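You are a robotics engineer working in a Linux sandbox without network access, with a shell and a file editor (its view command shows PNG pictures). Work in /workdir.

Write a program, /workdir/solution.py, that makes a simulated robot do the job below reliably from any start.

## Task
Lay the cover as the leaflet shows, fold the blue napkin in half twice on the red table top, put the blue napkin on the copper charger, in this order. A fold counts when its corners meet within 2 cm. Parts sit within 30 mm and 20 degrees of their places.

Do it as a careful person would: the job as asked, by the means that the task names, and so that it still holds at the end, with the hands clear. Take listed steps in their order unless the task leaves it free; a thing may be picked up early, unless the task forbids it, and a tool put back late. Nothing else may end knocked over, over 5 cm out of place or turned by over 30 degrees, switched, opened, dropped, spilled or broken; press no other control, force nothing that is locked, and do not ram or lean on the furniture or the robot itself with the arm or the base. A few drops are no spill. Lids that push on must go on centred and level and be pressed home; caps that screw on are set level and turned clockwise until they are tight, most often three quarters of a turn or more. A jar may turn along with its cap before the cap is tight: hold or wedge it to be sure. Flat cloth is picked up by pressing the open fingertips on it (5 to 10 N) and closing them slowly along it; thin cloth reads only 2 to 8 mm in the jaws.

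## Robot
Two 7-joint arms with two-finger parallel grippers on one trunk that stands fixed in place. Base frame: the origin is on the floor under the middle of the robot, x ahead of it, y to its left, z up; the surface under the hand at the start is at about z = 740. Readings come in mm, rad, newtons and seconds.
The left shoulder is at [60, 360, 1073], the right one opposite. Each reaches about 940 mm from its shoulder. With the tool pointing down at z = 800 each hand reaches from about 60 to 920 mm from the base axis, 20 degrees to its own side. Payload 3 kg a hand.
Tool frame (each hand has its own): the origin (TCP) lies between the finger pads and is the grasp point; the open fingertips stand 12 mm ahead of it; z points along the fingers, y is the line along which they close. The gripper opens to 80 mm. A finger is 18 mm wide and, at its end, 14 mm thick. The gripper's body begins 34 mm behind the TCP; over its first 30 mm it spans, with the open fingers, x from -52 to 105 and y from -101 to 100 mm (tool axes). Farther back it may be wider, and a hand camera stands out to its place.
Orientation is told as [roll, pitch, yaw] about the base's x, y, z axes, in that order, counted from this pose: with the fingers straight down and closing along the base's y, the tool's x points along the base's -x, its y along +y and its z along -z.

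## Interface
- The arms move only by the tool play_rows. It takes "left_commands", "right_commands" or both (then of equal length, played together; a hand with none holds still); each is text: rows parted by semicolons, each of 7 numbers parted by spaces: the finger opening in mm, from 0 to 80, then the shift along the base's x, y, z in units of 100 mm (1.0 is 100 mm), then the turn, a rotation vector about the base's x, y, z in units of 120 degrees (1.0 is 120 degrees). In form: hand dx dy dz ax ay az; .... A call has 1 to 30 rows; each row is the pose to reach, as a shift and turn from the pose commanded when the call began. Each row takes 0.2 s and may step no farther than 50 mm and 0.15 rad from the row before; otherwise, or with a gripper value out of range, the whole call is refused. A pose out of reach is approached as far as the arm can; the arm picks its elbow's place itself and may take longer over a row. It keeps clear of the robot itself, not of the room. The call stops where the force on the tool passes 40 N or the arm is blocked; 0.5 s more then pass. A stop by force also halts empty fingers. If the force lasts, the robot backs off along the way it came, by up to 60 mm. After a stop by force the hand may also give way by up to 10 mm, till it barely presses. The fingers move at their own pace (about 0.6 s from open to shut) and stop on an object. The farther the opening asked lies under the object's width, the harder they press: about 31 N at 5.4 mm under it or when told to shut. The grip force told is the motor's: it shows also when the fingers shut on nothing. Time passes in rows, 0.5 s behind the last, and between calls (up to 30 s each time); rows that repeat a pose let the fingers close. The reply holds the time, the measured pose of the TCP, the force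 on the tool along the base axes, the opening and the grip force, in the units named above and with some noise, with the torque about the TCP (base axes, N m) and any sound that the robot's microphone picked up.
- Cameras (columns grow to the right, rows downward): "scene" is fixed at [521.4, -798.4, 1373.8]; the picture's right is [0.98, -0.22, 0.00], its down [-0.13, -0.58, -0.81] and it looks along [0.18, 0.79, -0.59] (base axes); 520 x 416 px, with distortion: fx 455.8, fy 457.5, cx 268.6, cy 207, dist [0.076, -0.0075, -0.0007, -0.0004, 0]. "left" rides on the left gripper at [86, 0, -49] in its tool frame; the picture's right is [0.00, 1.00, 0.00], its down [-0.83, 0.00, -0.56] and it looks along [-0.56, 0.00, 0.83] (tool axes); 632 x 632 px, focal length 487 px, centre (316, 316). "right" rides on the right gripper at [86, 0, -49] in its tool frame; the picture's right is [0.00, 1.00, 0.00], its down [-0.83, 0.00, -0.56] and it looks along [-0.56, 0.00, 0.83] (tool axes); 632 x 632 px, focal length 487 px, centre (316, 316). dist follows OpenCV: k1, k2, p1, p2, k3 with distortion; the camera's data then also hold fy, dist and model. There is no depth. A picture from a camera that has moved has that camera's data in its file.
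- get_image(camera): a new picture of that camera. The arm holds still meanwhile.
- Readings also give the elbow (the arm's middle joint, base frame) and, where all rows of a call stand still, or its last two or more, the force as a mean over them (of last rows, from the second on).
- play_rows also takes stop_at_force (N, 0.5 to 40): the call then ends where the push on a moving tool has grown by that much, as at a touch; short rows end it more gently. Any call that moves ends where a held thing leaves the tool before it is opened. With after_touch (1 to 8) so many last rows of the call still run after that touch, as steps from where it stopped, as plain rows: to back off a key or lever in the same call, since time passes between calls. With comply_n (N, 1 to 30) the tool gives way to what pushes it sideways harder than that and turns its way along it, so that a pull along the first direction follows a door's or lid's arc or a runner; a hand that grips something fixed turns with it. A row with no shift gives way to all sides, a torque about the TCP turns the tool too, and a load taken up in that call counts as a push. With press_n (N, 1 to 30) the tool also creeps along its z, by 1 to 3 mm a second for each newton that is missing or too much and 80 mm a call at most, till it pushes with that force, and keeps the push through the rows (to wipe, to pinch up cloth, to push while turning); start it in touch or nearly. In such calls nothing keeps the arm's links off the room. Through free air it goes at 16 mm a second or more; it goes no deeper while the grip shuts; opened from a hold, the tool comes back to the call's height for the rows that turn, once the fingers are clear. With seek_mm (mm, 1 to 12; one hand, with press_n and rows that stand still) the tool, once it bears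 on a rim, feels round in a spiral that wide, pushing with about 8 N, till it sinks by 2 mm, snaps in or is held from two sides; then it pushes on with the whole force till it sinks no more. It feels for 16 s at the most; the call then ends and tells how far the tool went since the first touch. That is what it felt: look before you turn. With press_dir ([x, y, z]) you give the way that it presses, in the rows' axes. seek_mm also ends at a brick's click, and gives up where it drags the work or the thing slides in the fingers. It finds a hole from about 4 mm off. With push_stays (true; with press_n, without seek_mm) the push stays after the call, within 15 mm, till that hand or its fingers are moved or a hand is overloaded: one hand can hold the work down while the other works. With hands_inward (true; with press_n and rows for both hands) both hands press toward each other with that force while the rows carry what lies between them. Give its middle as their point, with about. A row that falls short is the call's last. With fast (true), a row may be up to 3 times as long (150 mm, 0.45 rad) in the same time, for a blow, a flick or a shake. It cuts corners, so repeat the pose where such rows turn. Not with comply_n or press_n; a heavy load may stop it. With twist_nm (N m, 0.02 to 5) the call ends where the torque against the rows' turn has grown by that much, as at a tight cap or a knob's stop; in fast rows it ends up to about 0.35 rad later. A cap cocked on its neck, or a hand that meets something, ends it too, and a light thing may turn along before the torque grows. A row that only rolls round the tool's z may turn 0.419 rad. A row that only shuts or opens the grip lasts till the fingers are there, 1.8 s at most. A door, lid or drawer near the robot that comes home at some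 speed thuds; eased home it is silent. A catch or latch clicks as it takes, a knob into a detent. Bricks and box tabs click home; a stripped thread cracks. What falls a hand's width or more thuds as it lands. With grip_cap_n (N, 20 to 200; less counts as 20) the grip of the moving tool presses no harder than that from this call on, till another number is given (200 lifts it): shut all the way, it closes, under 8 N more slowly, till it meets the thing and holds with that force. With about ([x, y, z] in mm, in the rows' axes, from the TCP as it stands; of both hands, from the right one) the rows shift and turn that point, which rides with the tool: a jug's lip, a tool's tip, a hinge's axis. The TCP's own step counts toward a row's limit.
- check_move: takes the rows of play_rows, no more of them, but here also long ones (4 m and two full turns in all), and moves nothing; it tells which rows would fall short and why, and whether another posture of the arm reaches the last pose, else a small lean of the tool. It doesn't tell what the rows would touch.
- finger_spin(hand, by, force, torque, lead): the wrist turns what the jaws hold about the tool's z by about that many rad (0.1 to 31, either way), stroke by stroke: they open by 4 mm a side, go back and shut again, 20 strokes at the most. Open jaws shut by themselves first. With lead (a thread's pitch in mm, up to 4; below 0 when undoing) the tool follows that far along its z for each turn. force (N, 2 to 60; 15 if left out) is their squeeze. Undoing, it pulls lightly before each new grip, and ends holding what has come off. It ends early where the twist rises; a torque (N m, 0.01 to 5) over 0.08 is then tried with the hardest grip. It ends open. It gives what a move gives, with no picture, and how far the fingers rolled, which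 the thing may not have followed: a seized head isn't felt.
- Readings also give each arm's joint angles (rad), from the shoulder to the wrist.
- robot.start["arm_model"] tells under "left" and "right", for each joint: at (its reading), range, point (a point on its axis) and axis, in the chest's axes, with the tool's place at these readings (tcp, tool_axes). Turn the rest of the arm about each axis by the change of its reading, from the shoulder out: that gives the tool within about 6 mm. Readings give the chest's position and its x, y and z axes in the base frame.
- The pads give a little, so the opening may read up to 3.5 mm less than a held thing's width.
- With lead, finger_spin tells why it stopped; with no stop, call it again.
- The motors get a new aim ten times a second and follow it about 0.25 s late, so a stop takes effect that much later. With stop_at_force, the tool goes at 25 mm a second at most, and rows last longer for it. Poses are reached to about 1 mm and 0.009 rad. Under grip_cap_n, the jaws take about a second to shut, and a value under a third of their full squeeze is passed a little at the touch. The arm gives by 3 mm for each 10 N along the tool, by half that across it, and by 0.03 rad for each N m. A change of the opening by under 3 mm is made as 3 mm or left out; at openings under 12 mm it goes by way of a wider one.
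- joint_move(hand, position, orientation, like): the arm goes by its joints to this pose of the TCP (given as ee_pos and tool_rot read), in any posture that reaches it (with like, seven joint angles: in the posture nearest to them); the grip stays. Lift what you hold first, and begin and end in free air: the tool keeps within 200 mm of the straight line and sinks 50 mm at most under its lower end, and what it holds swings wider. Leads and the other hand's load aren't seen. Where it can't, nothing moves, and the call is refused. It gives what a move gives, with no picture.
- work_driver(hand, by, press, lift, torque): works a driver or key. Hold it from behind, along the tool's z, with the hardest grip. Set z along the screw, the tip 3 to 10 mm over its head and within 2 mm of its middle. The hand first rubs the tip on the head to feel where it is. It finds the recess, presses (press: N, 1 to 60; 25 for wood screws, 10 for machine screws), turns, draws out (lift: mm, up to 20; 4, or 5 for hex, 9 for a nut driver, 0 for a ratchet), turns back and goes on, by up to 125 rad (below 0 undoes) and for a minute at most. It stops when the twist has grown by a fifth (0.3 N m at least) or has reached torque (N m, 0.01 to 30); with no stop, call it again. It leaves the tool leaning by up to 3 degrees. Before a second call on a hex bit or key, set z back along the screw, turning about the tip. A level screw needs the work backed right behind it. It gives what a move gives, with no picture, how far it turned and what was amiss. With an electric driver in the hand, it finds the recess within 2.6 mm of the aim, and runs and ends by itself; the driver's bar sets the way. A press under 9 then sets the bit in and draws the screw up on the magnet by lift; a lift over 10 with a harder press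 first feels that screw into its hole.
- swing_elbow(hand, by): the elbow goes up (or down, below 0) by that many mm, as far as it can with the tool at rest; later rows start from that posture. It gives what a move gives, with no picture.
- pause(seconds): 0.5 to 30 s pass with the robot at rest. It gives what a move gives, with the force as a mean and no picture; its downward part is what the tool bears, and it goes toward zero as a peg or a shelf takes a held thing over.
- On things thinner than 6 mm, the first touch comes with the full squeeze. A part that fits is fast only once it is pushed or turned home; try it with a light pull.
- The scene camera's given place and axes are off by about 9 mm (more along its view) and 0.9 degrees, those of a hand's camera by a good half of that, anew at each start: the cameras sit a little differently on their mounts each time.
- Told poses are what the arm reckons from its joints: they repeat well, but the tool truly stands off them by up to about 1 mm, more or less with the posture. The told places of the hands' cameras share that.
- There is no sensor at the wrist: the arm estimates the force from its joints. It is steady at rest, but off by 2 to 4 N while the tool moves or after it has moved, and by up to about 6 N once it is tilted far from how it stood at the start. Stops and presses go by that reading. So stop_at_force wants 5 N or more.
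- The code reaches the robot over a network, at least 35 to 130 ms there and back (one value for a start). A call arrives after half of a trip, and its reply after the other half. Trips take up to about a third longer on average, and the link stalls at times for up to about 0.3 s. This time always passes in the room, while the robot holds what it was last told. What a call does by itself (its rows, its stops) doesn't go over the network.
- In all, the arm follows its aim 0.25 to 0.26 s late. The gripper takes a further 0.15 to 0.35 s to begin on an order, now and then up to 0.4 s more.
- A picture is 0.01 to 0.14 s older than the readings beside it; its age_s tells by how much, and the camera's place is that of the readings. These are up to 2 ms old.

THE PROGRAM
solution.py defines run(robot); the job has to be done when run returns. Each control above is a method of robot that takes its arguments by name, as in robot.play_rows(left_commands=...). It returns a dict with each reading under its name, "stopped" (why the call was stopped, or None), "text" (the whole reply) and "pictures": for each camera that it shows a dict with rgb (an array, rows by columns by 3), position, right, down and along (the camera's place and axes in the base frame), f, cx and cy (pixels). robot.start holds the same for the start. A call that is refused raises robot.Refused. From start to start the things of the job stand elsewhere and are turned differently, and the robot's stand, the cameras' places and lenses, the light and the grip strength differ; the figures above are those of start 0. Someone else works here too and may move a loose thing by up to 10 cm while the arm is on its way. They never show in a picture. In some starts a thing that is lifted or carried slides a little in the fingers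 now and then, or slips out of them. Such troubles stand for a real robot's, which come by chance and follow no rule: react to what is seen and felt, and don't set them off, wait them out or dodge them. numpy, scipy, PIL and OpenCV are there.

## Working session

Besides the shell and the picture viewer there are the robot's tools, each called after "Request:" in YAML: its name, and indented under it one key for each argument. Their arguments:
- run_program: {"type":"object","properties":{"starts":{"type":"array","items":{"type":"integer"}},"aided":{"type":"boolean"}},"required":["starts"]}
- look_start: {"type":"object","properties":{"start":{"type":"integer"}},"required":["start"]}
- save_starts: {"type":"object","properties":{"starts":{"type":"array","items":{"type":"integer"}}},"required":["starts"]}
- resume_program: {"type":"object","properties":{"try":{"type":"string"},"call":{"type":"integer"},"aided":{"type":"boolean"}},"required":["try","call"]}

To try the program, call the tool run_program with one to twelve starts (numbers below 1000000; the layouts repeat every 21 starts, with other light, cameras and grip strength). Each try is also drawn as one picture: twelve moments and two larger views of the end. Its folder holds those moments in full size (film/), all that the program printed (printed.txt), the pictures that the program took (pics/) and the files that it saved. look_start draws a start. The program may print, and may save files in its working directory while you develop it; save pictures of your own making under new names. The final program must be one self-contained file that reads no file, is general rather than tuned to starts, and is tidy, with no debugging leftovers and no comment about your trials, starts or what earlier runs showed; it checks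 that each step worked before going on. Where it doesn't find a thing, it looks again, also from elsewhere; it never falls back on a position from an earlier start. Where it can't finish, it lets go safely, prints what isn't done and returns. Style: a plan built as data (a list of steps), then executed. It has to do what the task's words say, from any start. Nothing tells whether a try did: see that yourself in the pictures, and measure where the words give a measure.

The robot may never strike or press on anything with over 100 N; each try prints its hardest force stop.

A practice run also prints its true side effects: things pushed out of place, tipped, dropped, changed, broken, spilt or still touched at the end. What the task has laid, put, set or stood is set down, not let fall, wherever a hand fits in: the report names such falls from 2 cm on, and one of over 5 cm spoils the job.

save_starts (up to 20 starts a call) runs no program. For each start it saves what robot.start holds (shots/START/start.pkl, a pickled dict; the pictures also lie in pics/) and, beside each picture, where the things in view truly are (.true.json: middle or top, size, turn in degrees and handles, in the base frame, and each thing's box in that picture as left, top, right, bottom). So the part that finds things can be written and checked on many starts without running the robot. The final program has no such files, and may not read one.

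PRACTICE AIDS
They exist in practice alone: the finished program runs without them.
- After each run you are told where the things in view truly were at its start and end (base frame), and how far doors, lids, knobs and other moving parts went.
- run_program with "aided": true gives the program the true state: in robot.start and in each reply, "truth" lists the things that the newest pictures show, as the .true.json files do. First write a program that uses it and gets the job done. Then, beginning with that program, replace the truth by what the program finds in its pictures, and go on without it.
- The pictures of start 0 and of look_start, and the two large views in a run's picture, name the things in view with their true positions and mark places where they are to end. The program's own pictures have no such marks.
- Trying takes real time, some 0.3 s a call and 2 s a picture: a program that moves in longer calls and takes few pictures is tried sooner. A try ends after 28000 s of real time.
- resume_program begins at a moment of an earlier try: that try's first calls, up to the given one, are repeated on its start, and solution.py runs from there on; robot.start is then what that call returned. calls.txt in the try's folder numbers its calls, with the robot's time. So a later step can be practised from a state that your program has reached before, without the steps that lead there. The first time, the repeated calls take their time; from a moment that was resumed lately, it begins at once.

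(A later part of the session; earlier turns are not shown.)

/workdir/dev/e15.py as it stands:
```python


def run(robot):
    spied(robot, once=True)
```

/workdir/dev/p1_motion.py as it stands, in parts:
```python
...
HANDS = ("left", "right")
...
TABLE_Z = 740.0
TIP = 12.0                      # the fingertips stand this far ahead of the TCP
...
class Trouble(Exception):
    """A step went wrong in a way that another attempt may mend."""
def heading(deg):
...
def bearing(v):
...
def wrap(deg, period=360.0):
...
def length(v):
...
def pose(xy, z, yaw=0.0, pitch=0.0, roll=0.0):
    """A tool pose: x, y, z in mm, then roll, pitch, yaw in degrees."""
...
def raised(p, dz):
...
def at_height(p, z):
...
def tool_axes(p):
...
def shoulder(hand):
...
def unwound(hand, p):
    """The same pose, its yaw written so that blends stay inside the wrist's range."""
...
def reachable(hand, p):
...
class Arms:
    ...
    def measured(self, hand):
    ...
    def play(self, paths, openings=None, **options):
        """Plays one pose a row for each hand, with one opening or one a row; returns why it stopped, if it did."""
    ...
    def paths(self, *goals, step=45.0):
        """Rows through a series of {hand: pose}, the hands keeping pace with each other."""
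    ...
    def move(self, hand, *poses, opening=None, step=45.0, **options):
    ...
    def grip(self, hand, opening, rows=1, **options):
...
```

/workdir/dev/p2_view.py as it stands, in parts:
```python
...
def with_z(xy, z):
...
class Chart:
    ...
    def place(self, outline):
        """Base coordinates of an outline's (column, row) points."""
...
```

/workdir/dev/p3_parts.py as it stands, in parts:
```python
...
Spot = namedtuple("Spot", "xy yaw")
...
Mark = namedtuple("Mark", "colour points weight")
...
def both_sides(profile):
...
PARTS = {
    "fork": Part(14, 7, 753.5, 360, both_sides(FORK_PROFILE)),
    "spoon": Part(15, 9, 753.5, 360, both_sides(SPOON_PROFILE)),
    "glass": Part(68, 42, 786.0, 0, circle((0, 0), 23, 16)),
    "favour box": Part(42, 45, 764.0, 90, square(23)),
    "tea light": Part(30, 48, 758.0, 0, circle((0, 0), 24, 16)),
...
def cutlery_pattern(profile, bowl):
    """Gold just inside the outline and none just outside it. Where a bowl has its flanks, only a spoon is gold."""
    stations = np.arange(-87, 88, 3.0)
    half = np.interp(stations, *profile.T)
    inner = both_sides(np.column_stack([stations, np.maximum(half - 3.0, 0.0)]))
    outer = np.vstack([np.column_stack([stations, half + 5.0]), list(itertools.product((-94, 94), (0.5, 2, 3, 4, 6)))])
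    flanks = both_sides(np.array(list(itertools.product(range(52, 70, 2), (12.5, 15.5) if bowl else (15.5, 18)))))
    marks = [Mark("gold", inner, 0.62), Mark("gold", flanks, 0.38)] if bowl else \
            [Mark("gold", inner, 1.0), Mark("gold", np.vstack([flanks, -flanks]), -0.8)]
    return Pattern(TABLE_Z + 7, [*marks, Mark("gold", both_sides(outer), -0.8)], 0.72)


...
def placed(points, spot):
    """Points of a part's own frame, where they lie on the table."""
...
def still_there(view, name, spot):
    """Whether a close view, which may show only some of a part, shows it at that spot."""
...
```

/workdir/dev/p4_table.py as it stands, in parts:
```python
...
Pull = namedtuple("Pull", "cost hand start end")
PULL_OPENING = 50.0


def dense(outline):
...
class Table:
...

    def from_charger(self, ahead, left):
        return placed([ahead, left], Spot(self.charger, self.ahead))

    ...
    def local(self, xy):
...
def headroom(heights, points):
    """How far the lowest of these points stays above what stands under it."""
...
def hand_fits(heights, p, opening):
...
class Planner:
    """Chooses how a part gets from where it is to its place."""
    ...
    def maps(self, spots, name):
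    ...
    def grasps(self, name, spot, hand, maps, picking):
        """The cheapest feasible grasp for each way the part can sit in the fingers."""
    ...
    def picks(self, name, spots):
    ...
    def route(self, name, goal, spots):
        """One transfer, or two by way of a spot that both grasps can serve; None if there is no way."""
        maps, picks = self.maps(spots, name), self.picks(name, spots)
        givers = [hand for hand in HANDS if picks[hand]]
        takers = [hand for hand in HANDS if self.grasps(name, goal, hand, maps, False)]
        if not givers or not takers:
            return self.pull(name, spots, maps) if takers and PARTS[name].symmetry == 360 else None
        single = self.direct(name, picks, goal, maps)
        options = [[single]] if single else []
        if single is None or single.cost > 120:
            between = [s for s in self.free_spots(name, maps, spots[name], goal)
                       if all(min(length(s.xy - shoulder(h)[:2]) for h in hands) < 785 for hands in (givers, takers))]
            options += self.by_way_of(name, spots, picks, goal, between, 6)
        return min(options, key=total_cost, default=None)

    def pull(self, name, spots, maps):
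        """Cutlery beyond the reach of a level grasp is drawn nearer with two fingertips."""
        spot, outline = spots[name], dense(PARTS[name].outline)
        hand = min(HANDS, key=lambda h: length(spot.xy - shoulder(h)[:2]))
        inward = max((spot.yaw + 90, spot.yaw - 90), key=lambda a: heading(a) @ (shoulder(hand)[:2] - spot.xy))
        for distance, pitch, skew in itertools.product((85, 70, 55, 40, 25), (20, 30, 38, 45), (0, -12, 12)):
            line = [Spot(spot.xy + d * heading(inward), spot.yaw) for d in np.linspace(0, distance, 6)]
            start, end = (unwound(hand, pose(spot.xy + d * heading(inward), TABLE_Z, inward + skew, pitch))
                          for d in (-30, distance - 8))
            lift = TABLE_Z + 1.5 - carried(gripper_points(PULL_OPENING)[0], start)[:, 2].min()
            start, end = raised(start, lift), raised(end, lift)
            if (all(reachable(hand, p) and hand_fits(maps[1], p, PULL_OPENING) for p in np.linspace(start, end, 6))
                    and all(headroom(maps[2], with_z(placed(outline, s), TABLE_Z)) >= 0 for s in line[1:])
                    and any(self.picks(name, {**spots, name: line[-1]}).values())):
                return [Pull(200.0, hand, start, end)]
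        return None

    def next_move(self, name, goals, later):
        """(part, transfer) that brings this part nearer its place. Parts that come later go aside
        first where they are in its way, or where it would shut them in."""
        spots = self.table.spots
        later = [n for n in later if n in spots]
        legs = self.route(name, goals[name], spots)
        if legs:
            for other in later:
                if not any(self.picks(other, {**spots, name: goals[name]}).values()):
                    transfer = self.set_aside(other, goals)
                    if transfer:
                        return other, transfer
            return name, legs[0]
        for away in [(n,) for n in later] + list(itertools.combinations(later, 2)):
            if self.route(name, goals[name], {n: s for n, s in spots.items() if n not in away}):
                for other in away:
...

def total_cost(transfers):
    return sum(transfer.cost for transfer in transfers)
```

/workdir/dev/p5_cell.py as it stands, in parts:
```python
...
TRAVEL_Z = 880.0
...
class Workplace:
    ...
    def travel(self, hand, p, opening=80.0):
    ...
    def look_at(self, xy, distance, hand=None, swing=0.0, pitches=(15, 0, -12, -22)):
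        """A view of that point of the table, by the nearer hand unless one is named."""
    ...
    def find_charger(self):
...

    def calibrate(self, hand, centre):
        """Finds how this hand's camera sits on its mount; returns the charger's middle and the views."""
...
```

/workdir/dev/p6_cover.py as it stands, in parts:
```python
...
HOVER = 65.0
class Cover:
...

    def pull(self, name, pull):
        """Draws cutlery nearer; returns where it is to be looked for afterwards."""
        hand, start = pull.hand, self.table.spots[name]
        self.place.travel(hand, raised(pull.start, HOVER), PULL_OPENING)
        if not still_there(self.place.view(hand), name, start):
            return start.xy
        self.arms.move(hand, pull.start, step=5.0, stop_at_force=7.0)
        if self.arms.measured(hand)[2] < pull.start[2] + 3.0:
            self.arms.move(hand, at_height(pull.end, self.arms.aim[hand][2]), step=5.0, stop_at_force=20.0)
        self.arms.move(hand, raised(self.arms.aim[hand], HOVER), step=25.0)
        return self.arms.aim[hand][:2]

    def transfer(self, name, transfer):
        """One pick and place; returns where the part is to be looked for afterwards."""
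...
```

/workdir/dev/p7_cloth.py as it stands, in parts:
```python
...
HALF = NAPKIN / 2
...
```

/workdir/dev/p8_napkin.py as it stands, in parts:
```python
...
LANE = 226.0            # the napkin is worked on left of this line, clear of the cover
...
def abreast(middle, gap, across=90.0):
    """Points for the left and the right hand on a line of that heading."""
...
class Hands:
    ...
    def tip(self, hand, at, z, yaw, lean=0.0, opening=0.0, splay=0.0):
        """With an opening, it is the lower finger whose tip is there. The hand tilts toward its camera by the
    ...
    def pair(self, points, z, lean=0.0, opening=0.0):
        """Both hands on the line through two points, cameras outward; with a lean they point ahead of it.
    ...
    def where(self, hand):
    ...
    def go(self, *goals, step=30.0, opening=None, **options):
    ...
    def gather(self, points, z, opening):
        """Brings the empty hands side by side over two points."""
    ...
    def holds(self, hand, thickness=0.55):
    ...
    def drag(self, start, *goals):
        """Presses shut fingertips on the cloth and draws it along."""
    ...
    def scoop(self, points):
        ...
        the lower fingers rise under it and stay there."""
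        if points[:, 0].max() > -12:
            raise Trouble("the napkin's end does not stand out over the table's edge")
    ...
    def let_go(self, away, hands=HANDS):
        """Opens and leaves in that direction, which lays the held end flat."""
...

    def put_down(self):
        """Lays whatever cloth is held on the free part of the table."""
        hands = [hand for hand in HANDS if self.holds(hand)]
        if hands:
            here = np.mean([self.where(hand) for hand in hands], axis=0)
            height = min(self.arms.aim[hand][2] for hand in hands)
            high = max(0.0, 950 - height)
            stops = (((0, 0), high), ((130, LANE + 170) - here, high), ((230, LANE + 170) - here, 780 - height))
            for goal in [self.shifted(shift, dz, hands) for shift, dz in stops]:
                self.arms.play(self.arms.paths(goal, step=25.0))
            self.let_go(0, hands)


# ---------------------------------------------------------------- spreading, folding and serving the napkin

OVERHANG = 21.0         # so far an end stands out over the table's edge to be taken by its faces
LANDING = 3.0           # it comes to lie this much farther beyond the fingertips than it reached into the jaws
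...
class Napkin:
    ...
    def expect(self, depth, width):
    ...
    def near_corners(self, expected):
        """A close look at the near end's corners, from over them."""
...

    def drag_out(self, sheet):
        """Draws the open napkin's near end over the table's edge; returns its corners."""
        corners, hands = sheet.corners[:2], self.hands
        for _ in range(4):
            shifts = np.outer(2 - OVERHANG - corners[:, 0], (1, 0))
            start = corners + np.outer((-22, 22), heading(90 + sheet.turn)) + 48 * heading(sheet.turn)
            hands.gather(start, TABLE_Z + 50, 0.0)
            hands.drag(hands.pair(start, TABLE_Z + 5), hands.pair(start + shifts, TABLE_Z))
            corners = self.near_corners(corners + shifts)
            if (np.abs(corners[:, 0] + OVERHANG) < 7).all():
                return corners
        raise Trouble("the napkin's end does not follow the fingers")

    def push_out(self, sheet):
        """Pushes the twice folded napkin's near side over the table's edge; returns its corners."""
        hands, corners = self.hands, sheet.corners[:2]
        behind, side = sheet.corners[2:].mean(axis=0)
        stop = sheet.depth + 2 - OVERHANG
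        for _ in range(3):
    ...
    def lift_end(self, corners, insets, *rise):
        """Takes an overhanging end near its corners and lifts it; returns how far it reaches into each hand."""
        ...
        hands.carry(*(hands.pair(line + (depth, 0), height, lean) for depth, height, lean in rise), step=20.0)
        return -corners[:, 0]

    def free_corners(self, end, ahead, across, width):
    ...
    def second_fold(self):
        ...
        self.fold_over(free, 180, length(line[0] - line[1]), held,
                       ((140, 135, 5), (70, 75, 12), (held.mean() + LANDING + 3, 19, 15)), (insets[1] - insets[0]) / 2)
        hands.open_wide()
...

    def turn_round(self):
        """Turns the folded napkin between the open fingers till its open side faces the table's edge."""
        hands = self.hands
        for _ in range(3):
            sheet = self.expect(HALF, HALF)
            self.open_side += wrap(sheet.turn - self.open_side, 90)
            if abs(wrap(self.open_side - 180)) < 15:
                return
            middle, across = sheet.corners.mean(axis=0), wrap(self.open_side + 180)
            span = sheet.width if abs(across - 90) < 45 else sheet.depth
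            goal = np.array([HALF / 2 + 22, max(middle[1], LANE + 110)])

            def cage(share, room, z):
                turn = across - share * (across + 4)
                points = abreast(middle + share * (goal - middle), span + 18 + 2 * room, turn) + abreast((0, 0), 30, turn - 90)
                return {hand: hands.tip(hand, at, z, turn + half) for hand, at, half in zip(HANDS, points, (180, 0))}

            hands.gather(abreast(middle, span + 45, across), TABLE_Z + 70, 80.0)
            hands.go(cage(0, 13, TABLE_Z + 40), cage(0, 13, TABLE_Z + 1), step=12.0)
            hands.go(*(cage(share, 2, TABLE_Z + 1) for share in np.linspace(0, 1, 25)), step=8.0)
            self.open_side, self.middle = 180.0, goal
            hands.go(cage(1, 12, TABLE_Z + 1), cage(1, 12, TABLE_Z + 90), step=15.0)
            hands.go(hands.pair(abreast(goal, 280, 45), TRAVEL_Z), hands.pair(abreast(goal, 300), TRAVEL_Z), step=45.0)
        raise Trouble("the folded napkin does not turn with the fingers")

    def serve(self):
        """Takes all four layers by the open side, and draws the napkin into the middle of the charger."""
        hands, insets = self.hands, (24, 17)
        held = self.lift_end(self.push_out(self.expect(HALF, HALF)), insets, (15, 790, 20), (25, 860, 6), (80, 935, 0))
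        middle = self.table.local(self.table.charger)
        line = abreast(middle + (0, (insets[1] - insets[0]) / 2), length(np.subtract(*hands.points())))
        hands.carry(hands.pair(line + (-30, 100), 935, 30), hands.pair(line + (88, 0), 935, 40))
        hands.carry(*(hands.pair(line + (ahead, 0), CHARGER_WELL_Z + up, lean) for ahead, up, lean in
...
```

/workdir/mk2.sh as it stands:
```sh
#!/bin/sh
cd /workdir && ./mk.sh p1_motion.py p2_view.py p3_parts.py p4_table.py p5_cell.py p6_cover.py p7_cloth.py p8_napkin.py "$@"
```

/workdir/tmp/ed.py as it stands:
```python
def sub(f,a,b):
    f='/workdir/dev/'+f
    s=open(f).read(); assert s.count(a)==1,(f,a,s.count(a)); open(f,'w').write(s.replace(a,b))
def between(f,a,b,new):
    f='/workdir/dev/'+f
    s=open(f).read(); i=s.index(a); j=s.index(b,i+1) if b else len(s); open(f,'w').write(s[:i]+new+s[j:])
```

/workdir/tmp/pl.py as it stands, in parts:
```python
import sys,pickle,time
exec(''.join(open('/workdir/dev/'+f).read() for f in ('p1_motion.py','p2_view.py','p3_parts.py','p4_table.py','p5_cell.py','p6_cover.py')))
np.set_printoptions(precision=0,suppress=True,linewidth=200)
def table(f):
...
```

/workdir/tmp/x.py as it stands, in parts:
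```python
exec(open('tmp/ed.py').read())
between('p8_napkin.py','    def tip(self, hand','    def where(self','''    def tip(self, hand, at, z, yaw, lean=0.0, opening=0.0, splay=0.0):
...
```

View /workdir/tmp/b.png

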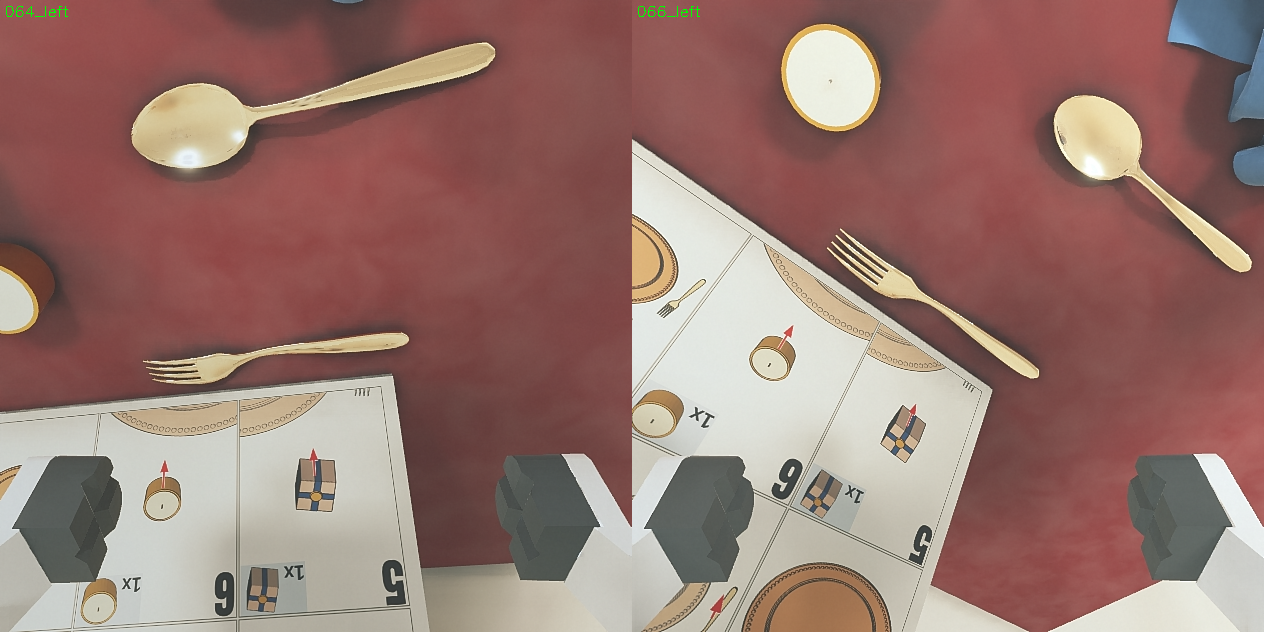

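View /workdir/tmp/a.png

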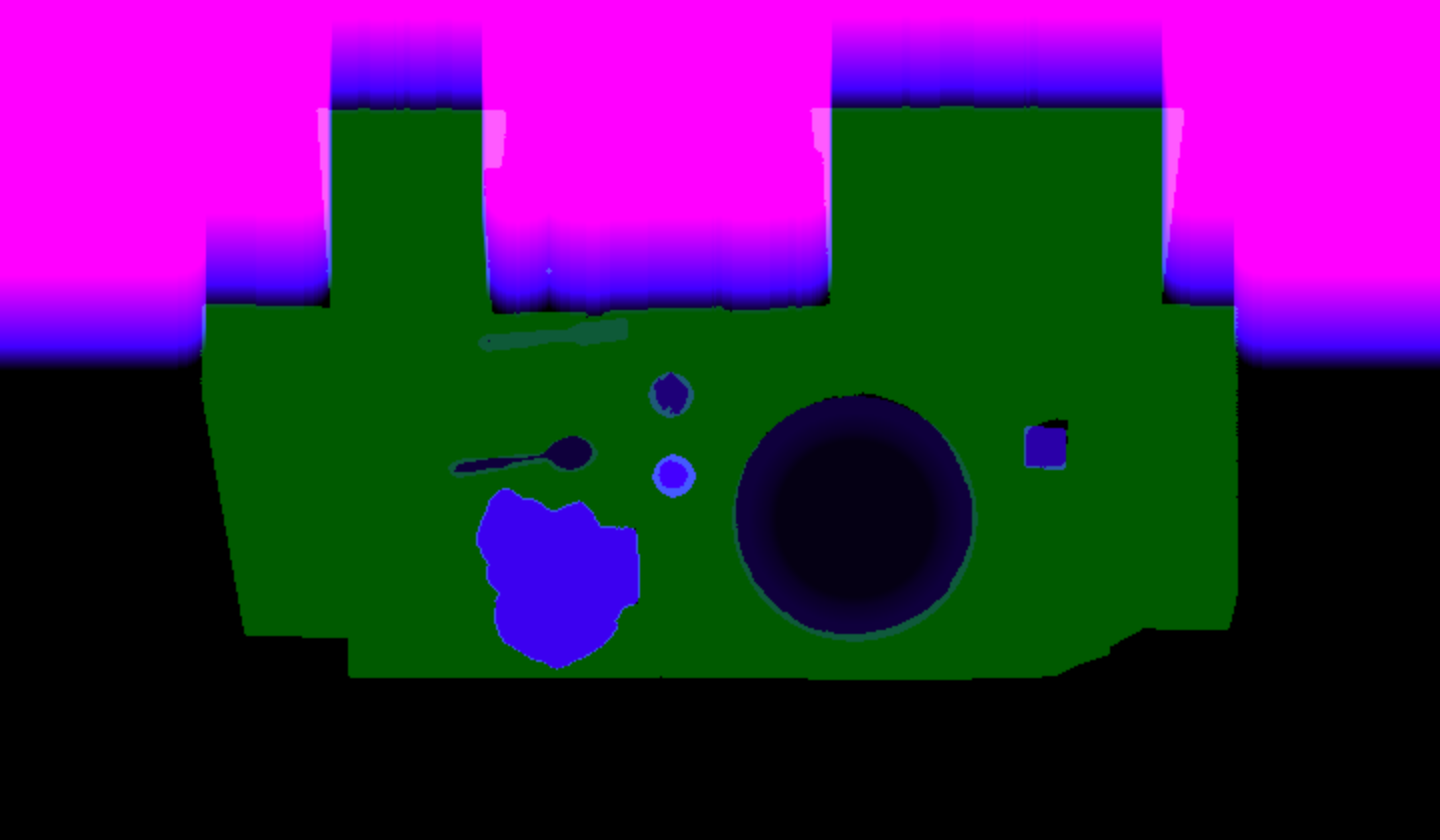

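```bash
cd /workdir; python3 - <<'E'
exec(open('tmp/ed.py').read())
sub('p3_parts.py','Mark("gold", both_sides(outer), -0.8)], 0.72)','Mark("gold", both_sides(outer), -0.8)], 0.76)')
between('p4_table.py','    def pull(self','    def next_move','''    def pull(self, name, spots, maps):
        """Cutlery that is hard to grasp where it lies is drawn nearer under the shut fingertips."""
        spot, outline = spots[name], dense(PARTS[name].outline)
        hand = min(HANDS, key=lambda h: length(spot.xy - shoulder(h)[:2]))
        inward = bearing(shoulder(hand)[:2] - spot.xy)
        for distance, swing in itertools.product((75, 60, 45, 100, 30), (0, -25, 25, -50, 50)):
            way = distance * heading(inward + swing)
            line = [Spot(spot.xy + share * way, spot.yaw) for share in np.linspace(0.3, 1, 5)]
            if any(headroom(maps[2], with_z(placed(outline, s), TABLE_Z)) < 0 for s in line):
                continue
            for along, pitch, skew in itertools.product((-10, -40, 45, -65), (20, 30, 38), (0, -20, 20)):
                start = unwound(hand, pose(placed([along, 0], spot) - 3 * heading(inward), 0, inward + skew, pitch))
                start[:3] += (0, 0, TABLE_Z + 4) - tool_axes(start) @ (-9.0, 0.0, TIP)
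                end = start + [*way, 0, 0, 0, 0]
                if all(reachable(hand, p) and hand_fits(maps[2], p, 0.0) for p in np.linspace(start, end, 5)):
                    cost = cheapest(self.picks(name, {**spots, name: line[-1]}))
                    if cost < cheapest(self.picks(name, spots)) - 25:
                        return [Pull(200.0, hand, start, end)]
                    break
        return None

''')
sub('p4_table.py','''        if not givers or not takers:
            return self.pull(name, spots, maps) if takers and PARTS[name].symmetry == 360 else None
''','''        pull = takers and PARTS[name].symmetry == 360 and cheapest(picks) > AWKWARD and self.pull(name, spots, maps)
        if pull or not givers or not takers:
            return pull or None
''')
sub('p4_table.py','PULL_OPENING = 50.0\n','AWKWARD = 70.0      # the cost of a grasp that is better avoided\n')
sub('p4_table.py','def total_cost(','''def cheapest(picks):
    return min((grasp.cost for grasps in picks.values() for grasp in grasps.values()), default=math.inf)


def total_cost(''')
between('p6_cover.py','    def pull(self','    def transfer','''    def pull(self, name, pull):
        """Draws cutlery nearer; returns where it is to be looked for afterwards."""
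        hand, start = pull.hand, self.table.spots[name]
        self.place.travel(hand, raised(pull.start, HOVER), 0.0)
        self.arms.move(hand, raised(pull.start, 22.0), step=15.0, stop_at_force=7.0)
        self.arms.move(hand, raised(pull.start, -2.0), step=3.0, stop_at_force=5.0)
        if self.arms.measured(hand)[2] < pull.start[2] + PARTS[name].height:
            self.arms.move(hand, at_height(pull.end, self.arms.aim[hand][2]), step=5.0, press_n=4.0, press_dir=[0, 0, -1])
        self.arms.move(hand, raised(self.arms.aim[hand], HOVER), step=15.0)
        return start.xy + self.arms.aim[hand][:2] - pull.start[:2]

''')
E
cat > tmp/pl2.py <<'E'
exec(open('tmp/pl.py').read().split("if __name__")[0])
import glob
for f in ['runs/063_start12/s_54.pkl']+[sorted(glob.glob(d+'/s_*.pkl'),key=lambda s:int(s.split('_')[-1][:-4]))[1] for d in sorted(glob.glob('runs/06[03]_*'))]:
    t=table(f); P=Planner(t)
    for n in ('fork','spoon'):
        t0=time.time(); c=cheapest(P.picks(n,t.spots))
        print(f,n,t.spots[n].xy,round(t.spots[n].yaw),'%.0f'%c, P.pull(n,t.spots,P.maps(t.spots,n)) if c>50 else '', '%.1fs'%(time.time()-t0))
E
python3 tmp/pl2.py
```

```text
runs/063_start12/s_54.pkl fork [878. 207.] -85 inf [Pull(cost=200.0, hand='left', start=array([ 877.,  246.,  759.,    0.,   38., -191.]), end=array([ 803.,  260.,  759.,    0.,   38., -191.]))] 0.1s
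runs/063_start12/s_54.pkl spoon [723. 244.] -83 21  0.1s
runs/060_start0/s_41.pkl fork [831. 273.] -93 48  0.1s
runs/060_start0/s_41.pkl spoon [766. 338.] -94 4  0.0s
runs/060_start1/s_41.pkl fork [844. 243.] -93 25  0.0s
runs/060_start1/s_41.pkl spoon [744. 290.] -111 5  0.1s
runs/060_start14/s_39.pkl fork [818. 235.] -71 5  0.0s
runs/060_start14/s_39.pkl spoon [726. 193.] -83 13  0.1s
runs/060_start2/s_41.pkl fork [858. 298.] -75 29  0.0s
runs/060_start2/s_41.pkl spoon [743. 289.] -87 4  0.1s
runs/060_start3/s_41.pkl fork [827. 272.] -92 17  0.0s
runs/060_start3/s_41.pkl spoon [763. 302.] -84 4  0.0s
runs/060_start4/s_53.pkl fork [795. 270.] -74 3  0.0s
runs/060_start4/s_53.pkl spoon [719. 257.] -85 33  0.1s
runs/060_start5/s_41.pkl fork [852. 234.] -88 88 [Pull(cost=200.0, hand='left', start=array([ 859.,  243.,  758.,    0.,   20., -189.]), end=array([ 820.,  308.,  758.,    0.,   20., -189.]))] 0.3s
runs/060_start5/s_41.pkl spoon [759. 198.] -102 4  0.1s
runs/060_start7/s_41.pkl fork [854. 374.] -95 27  0.0s
runs/060_start7/s_41.pkl spoon [741. 401.] -102 5  0.1s
runs/063_start10/s_41.pkl fork [875. 284.] -84 47  0.0s
runs/063_start10/s_41.pkl spoon [765. 271.] -99 4  0.1s
runs/063_start12/s_41.pkl fork [840. 215.] -107 102 [Pull(cost=200.0, hand='left', start=array([ 848.,  224.,  759.,    0.,   30., -191.]), end=array([ 811.,  289.,  759.,    0.,   30., -191.]))] 0.2s
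runs/063_start12/s_41.pkl spoon [722. 242.] -82 21  0.1s
runs/063_start15/s_43.pkl fork [822. 269.] -93 6  0.0s
runs/063_start15/s_43.pkl spoon [902. 373.] -90 124 [Pull(cost=200.0, hand='left', start=array([ 907.,  383.,  759.,    0.,   30., -179.]), end=array([ 868.,  428.,  759.,    0.,   30., -179.]))] 0.2s
runs/063_start16/s_41.pkl fork [818. 238.] -73 13  0.1s
runs/063_start16/s_41.pkl spoon [731. 326.] -83 4  0.1s
runs/063_start17/s_39.pkl fork [881. 183.] -104 119 [Pull(cost=200.0, hand='left', start=array([ 890.,  192.,  758.,    0.,   20., -192.]), end=array([ 817.,  207.,  758.,    0.,   20., -192.]))] 0.1s
runs/063_start17/s_39.pkl spoon [758. 202.] -92 4  0.1s
runs/063_start6/s_41.pkl fork [850. 336.] -80 19  0.0s
runs/063_start6/s_41.pkl spoon [770. 303.] -80 3  0.0s
runs/063_start8/s_41.pkl fork [826. 331.] -89 6  0.0s
runs/063_start8/s_41.pkl spoon [747. 266.] -106 5  0.1s
runs/063_start9/s_41.pkl fork [777. 346.] -97 5  0.0s
runs/063_start9/s_41.pkl spoon [712. 323.] -91 4  0.1s
```

```bash
cd /workdir; grep -A40 '== 8' runs/063_start10/log.txt | cut -c1-200 | head -44; for r in runs/06[03]_*; do echo $r; grep -A12 '== 8' $r/log.txt | grep -E 'T |end|scoop' | sed -n 2,7p | cut -c1-130; done
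```

```text
== 8 fold the napkin in half  call 212 T 391
  look 398 [[9, 565], [15, 238], [336, 237], [337, 561]] size 324 326 turn -0 miss [2, 6, 2, 6] fill 0.99
    T 398  [[4, 564, 3], [336, 563, 1], [338, 238, 8], [19, 238, 4]] open 0.96 top 16 sides [327, 332, 325, 319] max 467
    end [-11, 562] expected [-19, 565]
    end [-11, 238] expected [-19, 238]
    end [-17, 563] expected [-19, 562]
    end [-13, 239] expected [-19, 238]
    end [-18, 564] expected [-19, 563]
    end [-7, 240] expected [-19, 239]
    end [-18, 566] expected [-19, 564]
    end [-8, 240] expected [-19, 240]
fold the napkin in half: the napkin's end does not follow the fingers
runs/060_start0
    T 359  [[16, 566, 4], [338, 554, 1], [329, 232, 1], [22, 239, 4]] open 0.91 top 26 sides [327, 322, 322, 307] max 457
    end [-20, 562] expected [-19, 564]
    end [-16, 237] expected [-19, 237]
  scoop [[-20, 562], [-16, 237]]
    T 374 before [[-22, 566, 1], [313, 559, 1], [313, 230, 1], [-17, 239, -3]] open 0.98 top 8 sides [327, 335, 329, 330] max 474
    T 400  [[85, 566, 361], [77, 564, 25], [70, 235, 25], [79, 235, 356]] open 0.06 top 361 sides [331, 336, 329, 331] max 471
runs/060_start1
runs/060_start14
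runs/060_start2
    T 361  [[19, 562, 3], [343, 555, 1], [332, 230, 1], [24, 236, 5]] open 0.91 top 27 sides [326, 324, 325, 308] max 456
    end [-20, 559] expected [-19, 560]
    end [-15, 232] expected [-19, 233]
  scoop [[-20, 559], [-15, 232]]
    T 374 before [[-21, 563, 0], [313, 558, 1], [313, 228, 1], [-17, 238, -2]] open 0.97 top 7 sides [325, 334, 330, 330] max 473
    T 400  [[90, 562, 358], [80, 559, 23], [84, 228, 24], [86, 234, 357]] open 0.07 top 358 sides [328, 335, 331, 333] max 472
runs/060_start3
    T 361  [[18, 560, 3], [328, 554, 1], [334, 228, 1], [24, 233, 4]] open 0.89 top 26 sides [327, 310, 326, 310] max 457
    end [-17, 557] expected [-19, 560]
    end [-16, 232] expected [-19, 231]
  scoop [[-17, 557], [-16, 232]]
    T 376 before [[-17, 561, 3], [315, 549, 1], [311, 219, 1], [-19, 236, -5]] open 0.98 top 7 sides [325, 332, 330, 330] max 473
    T 404  [[91, 560, 358], [85, 555, 24], [86, 225, 25], [92, 236, 357]] open 0.06 top 358 sides [324, 334, 330, 332] max 472
runs/060_start4
    T 357  [[3, 558, 3], [339, 562, 1], [347, 236, 1], [23, 233, 5]] open 0.97 top 12 sides [326, 336, 326, 324] max 471
    end [-18, 557] expected [-19, 556]
    end [-15, 233] expected [-19, 231]
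  scoop [[-18, 557], [-15, 233]]
    T 370 before [[-20, 560, 2], [316, 552, 1], [315, 225, 1], [-16, 236, -1]] open 0.97 top 9 sides [324, 336, 327, 331] max 473
    T 399  [[86, 564, 360], [89, 558, 23], [68, 232, 23], [81, 229, 353]] open 0.05 top 360 sides [335, 337, 326, 330] max 473
runs/060_start5
runs/060_start7
    T 374  [[22, 579, 3], [329, 554, 1], [331, 236, 2], [11, 252, 5]] open 0.89 top 27 sides [327, 308, 318, 320] max 461
    end [-20, 573] expected [-19, 577]
    end [-18, 249] expected [-19, 249]
  scoop [[-20, 573], [-18, 249]]
    T 388 before [[-20, 576, 1], [316, 565, 1], [311, 238, 2], [-18, 252, -3]] open 0.97 top 10 sides [324, 336, 327, 329] max 473
    T 416  [[89, 577, 358], [79, 570, 23], [88, 244, 24], [92, 254, 355]] open 0.06 top 358 sides [323, 335, 326, 331] max 471
runs/063_start10
    T 398  [[4, 564, 3], [336, 563, 1], [338, 238, 8], [19, 238, 4]] open 0.96 top 16 sides [327, 332, 325, 319] max 467
    end [-11, 562] expected [-19, 565]
    end [-11, 238] expected [-19, 238]
    end [-17, 563] expected [-19, 562]
    end [-13, 239] expected [-19, 238]
    end [-18, 564] expected [-19, 563]
runs/063_start12
runs/063_start15
runs/063_start16
    T 350  [[21, 588, 2], [348, 559, 1], [328, 228, 4], [5, 260, 4]] open 0.96 top 12 sides [328, 328, 331, 324] max 473
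    end [-20, 580] expected [-19, 587]
    end [-11, 255] expected [-19, 260]
    end [-19, 582] expected [-19, 580]
    end [-15, 256] expected [-19, 255]
  scoop [[-19, 554], [-15, 284]]
runs/063_start17
runs/063_start6
runs/063_start8
    T 428  [[19, 562, 3], [341, 552, 2], [332, 231, 1], [24, 235, 4]] open 0.89 top 26 sides [327, 322, 321, 308] max 455
    end [-20, 558] expected [-19, 561]
    end [-15, 231] expected [-19, 233]
  scoop [[-20, 530], [-15, 259]]
    T 444 before [[-22, 561, -1], [311, 558, 1], [311, 229, 1], [-17, 235, -2]] open 0.97 top 8 sides [326, 333, 329, 328] max 470
    T 472  [[91, 558, 361], [82, 559, 26], [86, 229, 27], [91, 237, 357]] open 0.07 top 361 sides [321, 335, 330, 330] max 468
runs/063_start9
    T 366  [[2, 559, 3], [328, 538, 1], [344, 237, 1], [22, 233, 4]] open 0.96 top 19 sides [326, 326, 301, 322] max 469
    end [-19, 557] expected [-19, 559]
    end [-13, 233] expected [-19, 232]
    end [-18, 558] expected [-19, 557]
    end [-15, 234] expected [-19, 233]
  scoop [[-18, 530], [-15, 262]]
```

```bash
cd /workdir; for r in runs/063_start{8,9,16}; do grep -A30 '== 9' $r/log.txt | grep -E 'T |end|scoop|open' | head -14| cut -c1-150; done
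```

```text
== 9 fold it in half again  call 275 T 507
    T 509  [[313, 263, 1], [310, 262, 1], [-19, 266, -4], [-19, 266, -3]] open 0.5 top 10 sides [332, 3, 329, 1] max 332
    end [-24, 425] expected [-23, 428]
    end [-22, 267] expected [-20, 266]
  scoop [[-24, 400], [-22, 284]]
    T 515 before [[313, 263, 1], [310, 262, 1], [-19, 266, -4], [-19, 266, -3]] open 0.5 top 10 sides [332, 3, 329, 1] max 332
    end [192, 420] expected [190, 425]
    end [189, 261] expected [190, 259]
    T 531 free [[185, 259, 1], [183, 258, 1], [26, 267, 181], [26, 270, 183]] open 0.26 top 185 sides [241, 2, 239, 3] max 241
    end [186, 420] expected [190, 425]
    end [183, 261] expected [190, 259]
    T 535 free [[179, 259, 1], [177, 258, 1], [25, 267, 181], [25, 270, 183]] open 0.25 top 185 sides [238, 2, 235, 3] max 238
  open [[156, 395], [155, 278]] [2.2, 2.2] [[-15, -14, -90], [15, -14, 90]]
    T 539 held [[187, 260, 1], [185, 259, 1], [160, 261, 35], [161, 265, 37]] open 0.25 top 38 sides [44, 2, 42, 4] max 44
== 9 fold it in half again  call 246 T 450
    T 451  [[308, 260, 1], [303, 262, 1], [-20, 266, -17], [-16, 262, -10]] open 0.48 top 10 sides [324, 5, 323, 9] max 328
    end [-19, 424] expected [-15, 428]
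    end [-20, 263] expected [-19, 263]
  scoop [[-19, 399], [-20, 280]]
    T 459 before [[308, 260, 1], [303, 262, 1], [-20, 266, -17], [-16, 262, -10]] open 0.48 top 10 sides [324, 5, 323, 9] max 328
    end [183, 428] expected [190, 423]
    end [182, 268] expected [190, 256]
    T 475 free [[180, 266, 1], [175, 267, 1], [25, 275, 182], [21, 265, 187]] open 0.26 top 188 sides [244, 5, 235, 11] max 244
  open [[158, 403], [156, 284]] [2.0, 2.3] [[-15, -14, -91], [15, -14, 89]]
    T 479 held [[182, 267, 1], [177, 267, 1], [160, 280, 36], [161, 269, 41]] open 0.24 top 41 sides [45, 5, 41, 12] max 45
    T 493  [[182, 267, 1], [177, 267, 1], [178, 283, 25], [195, 269, 4]] open 0.25 top 31 sides [13, 5, 28, 30] max 30
== 10 turn its open side to the edge  call 272 T 493
    T 494  [[182, 267, 1], [177, 267, 1], [178, 283, 25], [195, 269, 4]] open 0.25 top 31 sides [13, 5, 28, 30] max 30
== 9 fold it in half again  call 250 T 433
    T 434  [[311, 260, 1], [306, 264, 1], [-23, 266, -10], [-18, 263, -7]] open 0.5 top 13 sides [329, 6, 329, 6] max 334
    end [-22, 423] expected [-20, 429]
    end [-22, 264] expected [-22, 264]
  scoop [[-22, 398], [-22, 281]]
    T 441 before [[311, 260, 1], [306, 264, 1], [-23, 266, -10], [-18, 263, -7]] open 0.5 top 13 sides [329, 6, 329, 6] max 334
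    end [187, 423] expected [190, 423]
    end [181, 264] expected [190, 257]
    T 456 free [[178, 262, 1], [176, 267, 1], [25, 269, 184], [24, 268, 189]] open 0.24 top 191 sides [243, 5, 237, 5] max 243
  open [[158, 398], [153, 281]] [2.3, 2.3] [[-15, -14, -92], [15, -14, 88]]
    T 460 held [[178, 261, 1], [176, 266, 1], [159, 269, 38], [160, 268, 41]] open 0.24 top 44 sides [44, 5, 40, 3] max 44
    T 474  [[177, 260, 1], [176, 266, 1], [187, 265, 5], [189, 263, 4]] open 0.26 top 16 sides [12, 6, 11, 3] max 13
== 10 turn its open side to the edge  call 276 T 474
    T 475  [[177, 260, 1], [176, 266, 1], [187, 265, 5], [189, 263, 4]] open 0.26 top 16 sides [12, 6, 11, 3] max 13
```

```bash
cd /workdir; python3 - <<'E'
exec(open('tmp/ed.py').read())
sub('p6_cover.py','''        self.place.travel(hand, raised(pull.start, HOVER), 0.0)
        self.arms.move(hand, raised(pull.start, 22.0), step=15.0, stop_at_force=7.0)
''','''        self.place.travel(hand, raised(pull.start, HOVER))
        if not still_there(self.place.view(hand), name, start):
            return start.xy
        self.arms.grip(hand, 0.0)
        self.arms.move(hand, raised(pull.start, 22.0), step=15.0, stop_at_force=7.0)
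''')
between('p8_napkin.py','    def turn_round','    def serve','''    def turn_round(self):
        """Turns the folded napkin till its open side faces the table's edge, in two stages to spare the wrists."""
        for _ in range(5):
            sheet = self.expect(HALF, HALF)
            self.open_side += wrap(sheet.turn - self.open_side, 90)
            remaining = wrap(180 - self.open_side)
            if abs(remaining) < 9:
                return
            self.turn_by(sheet, remaining / math.ceil(abs(remaining) / 58))
        raise Trouble("the folded napkin does not turn with the fingers")

    def turn_by(self, sheet, turn):
        """Shuts the napkin in between the four open fingers, and turns it with them."""
        hands, middle = self.hands, sheet.corners.mean(axis=0)
        across = 90 - turn / 2 + wrap(sheet.turn - 90 + turn / 2, 90)
        span, goal = np.ptp(sheet.corners @ heading(across)), np.array([HALF / 2 + 30, max(middle[1], LANE + 110)])

        def cage(share, room, z):
            line = across + share * (turn + 4 * np.sign(turn))
            points = abreast(middle + share * (goal - middle), span + 16 + 2 * room, line)
            points += abreast((0, 0), 30, line + 90 * np.sign(turn))
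            return {hand: hands.tip(hand, at, z, line + half) for hand, at, half in zip(HANDS, points, (180, 0))}

        hands.gather(abreast(middle, span + 45, across), TABLE_Z + 70, 80.0)
        hands.go(cage(0, 13, TABLE_Z + 40), cage(0, 13, TABLE_Z + 1), step=12.0)
        self.open_side, self.middle = self.open_side + turn / 2, goal
        hands.go(*(cage(share, 2, TABLE_Z + 1) for share in np.linspace(0, 1, 16)), step=8.0)
        self.open_side += turn / 2
        hands.go(cage(1, 12, TABLE_Z + 1), cage(1, 12, TABLE_Z + 90), step=15.0)
        hands.go(hands.pair(abreast(goal, 300), TRAVEL_Z), step=45.0)

''')
between('p8_napkin.py','    def drag_out','    def push_out','''    def drag_out(self, sheet):
        """Draws the open napkin's near end over the table's edge; returns its corners.
        A corner that droops looks shorter than it is."""
        corners, hands = sheet.corners[:2], self.hands
        for _ in range(3):
            shifts = np.outer(np.where(np.abs(corners[:, 0] + OVERHANG) < 6, 0.0, -OVERHANG - corners[:, 0]), (1, 0))
            start = corners + np.outer((-22, 22), heading(90 + sheet.turn)) + 48 * heading(sheet.turn)
            hands.gather(start, TABLE_Z + 50, 0.0)
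            hands.drag(hands.pair(start, TABLE_Z + 5), hands.pair(start + shifts, TABLE_Z))
            corners = self.near_corners(corners + shifts)
            if (np.abs(corners[:, 0] + OVERHANG) < 10).all():
                return corners
        raise Trouble("the napkin's end does not follow the fingers")

''')
sub('p8_napkin.py','OVERHANG = 21.0 ','OVERHANG = 18.0 ')
sub('p8_napkin.py','if points[:, 0].max() > -12:','if points[:, 0].max() > -8:')
sub('p8_napkin.py','stop = sheet.depth + 2 - OVERHANG','stop = sheet.depth - OVERHANG')
sub('p8_napkin.py','(held.mean() + LANDING + 3, 19, 15)','(held.mean() + LANDING + 5, 19, 15)')
sub('p8_napkin.py','        return -corners[:, 0]\n','        return np.maximum(-corners[:, 0], OVERHANG - 3)\n')
between('p8_napkin.py','    def put_down','\n\n# ----','''    def put_down(self):
        """Lays whatever cloth is held on the free part of the table, and takes the hands off it."""
        holders = [hand for hand in HANDS if self.holds(hand)]
        if holders:
            gap = length(np.subtract(*self.points())) if len(holders) == 2 else 0.0
            height = np.clip(max(self.arms.aim[hand][2] for hand in holders), 950, 1065)
            self.arms.play(self.arms.paths({hand: at_height(self.arms.aim[hand], height) for hand in holders}))
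            for depth, z in ((40, height), (90, 890), (230, 780)):
                points = abreast((depth, LANE + max(gap / 2 + 30, 120)), max(gap, 1.0))
                goal = self.pair(points, z)
                self.arms.play(self.arms.paths({hand: goal[hand] for hand in holders}, step=25.0))
            self.let_go(0, holders)
        self.arms.play(self.arms.paths({hand: at_height(p, max(p[2], TRAVEL_Z)) for hand, p in self.arms.aim.items()}))
''')
sub('p8_napkin.py','''        hands, insets = self.hands, (24, 17)
        held = self.lift_end(self.push_out(self.expect(HALF, HALF)), insets, (15, 790, 20), (25, 860, 6), (80, 935, 0))
        middle = self.table.local(self.table.charger)
''','''        hands, insets, middle = self.hands, (24, 17), self.table.local(self.place.confirm_charger())
        self.lift_end(self.push_out(self.expect(HALF, HALF)), insets, (15, 790, 20), (25, 860, 6), (80, 935, 0))
''')
sub('p5_cell.py','''    def calibrate(self''','''    def confirm_charger(self):
        """Looks whether the charger is still where it was; returns its middle."""
        view = self.look_at(self.table.charger, 450)
        found = view and find_charger(view)
        if found and length(found[0] - self.table.charger) > 8:
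            self.table.move_charger(found[0])
        return self.table.charger

    def calibrate(self''')
sub('p4_table.py','''    def from_charger(self''','''    def move_charger(self, xy):
        self.edge, self.charger = -self.local(xy)[0], xy

    def from_charger(self''')
E
grep -n "held.mean() + LANDING" dev/p8_napkin.py; ./mk2.sh p9_job.py spy.py full.py e15.py
```

```text
370:        self.fold_over(free, 90, gap, held, ((172, hang - 143, 15), (177, hang - 184, 15), (held.mean() + LANDING, 19, 28)))
388:                       ((140, 135, 5), (70, 75, 12), (held.mean() + LANDING + 5, 19, 15)), (insets[1] - insets[0]) / 2)
1905 ../solution.py
```

```bash
cd /workdir; sed -i 's/held.mean() + LANDING + 5, 19, 15/held.mean() + LANDING + 10, 19, 15/' dev/p8_napkin.py; ./mk2.sh p9_job.py spy.py full.py e15.py
```

```text
1905 ../solution.py
```

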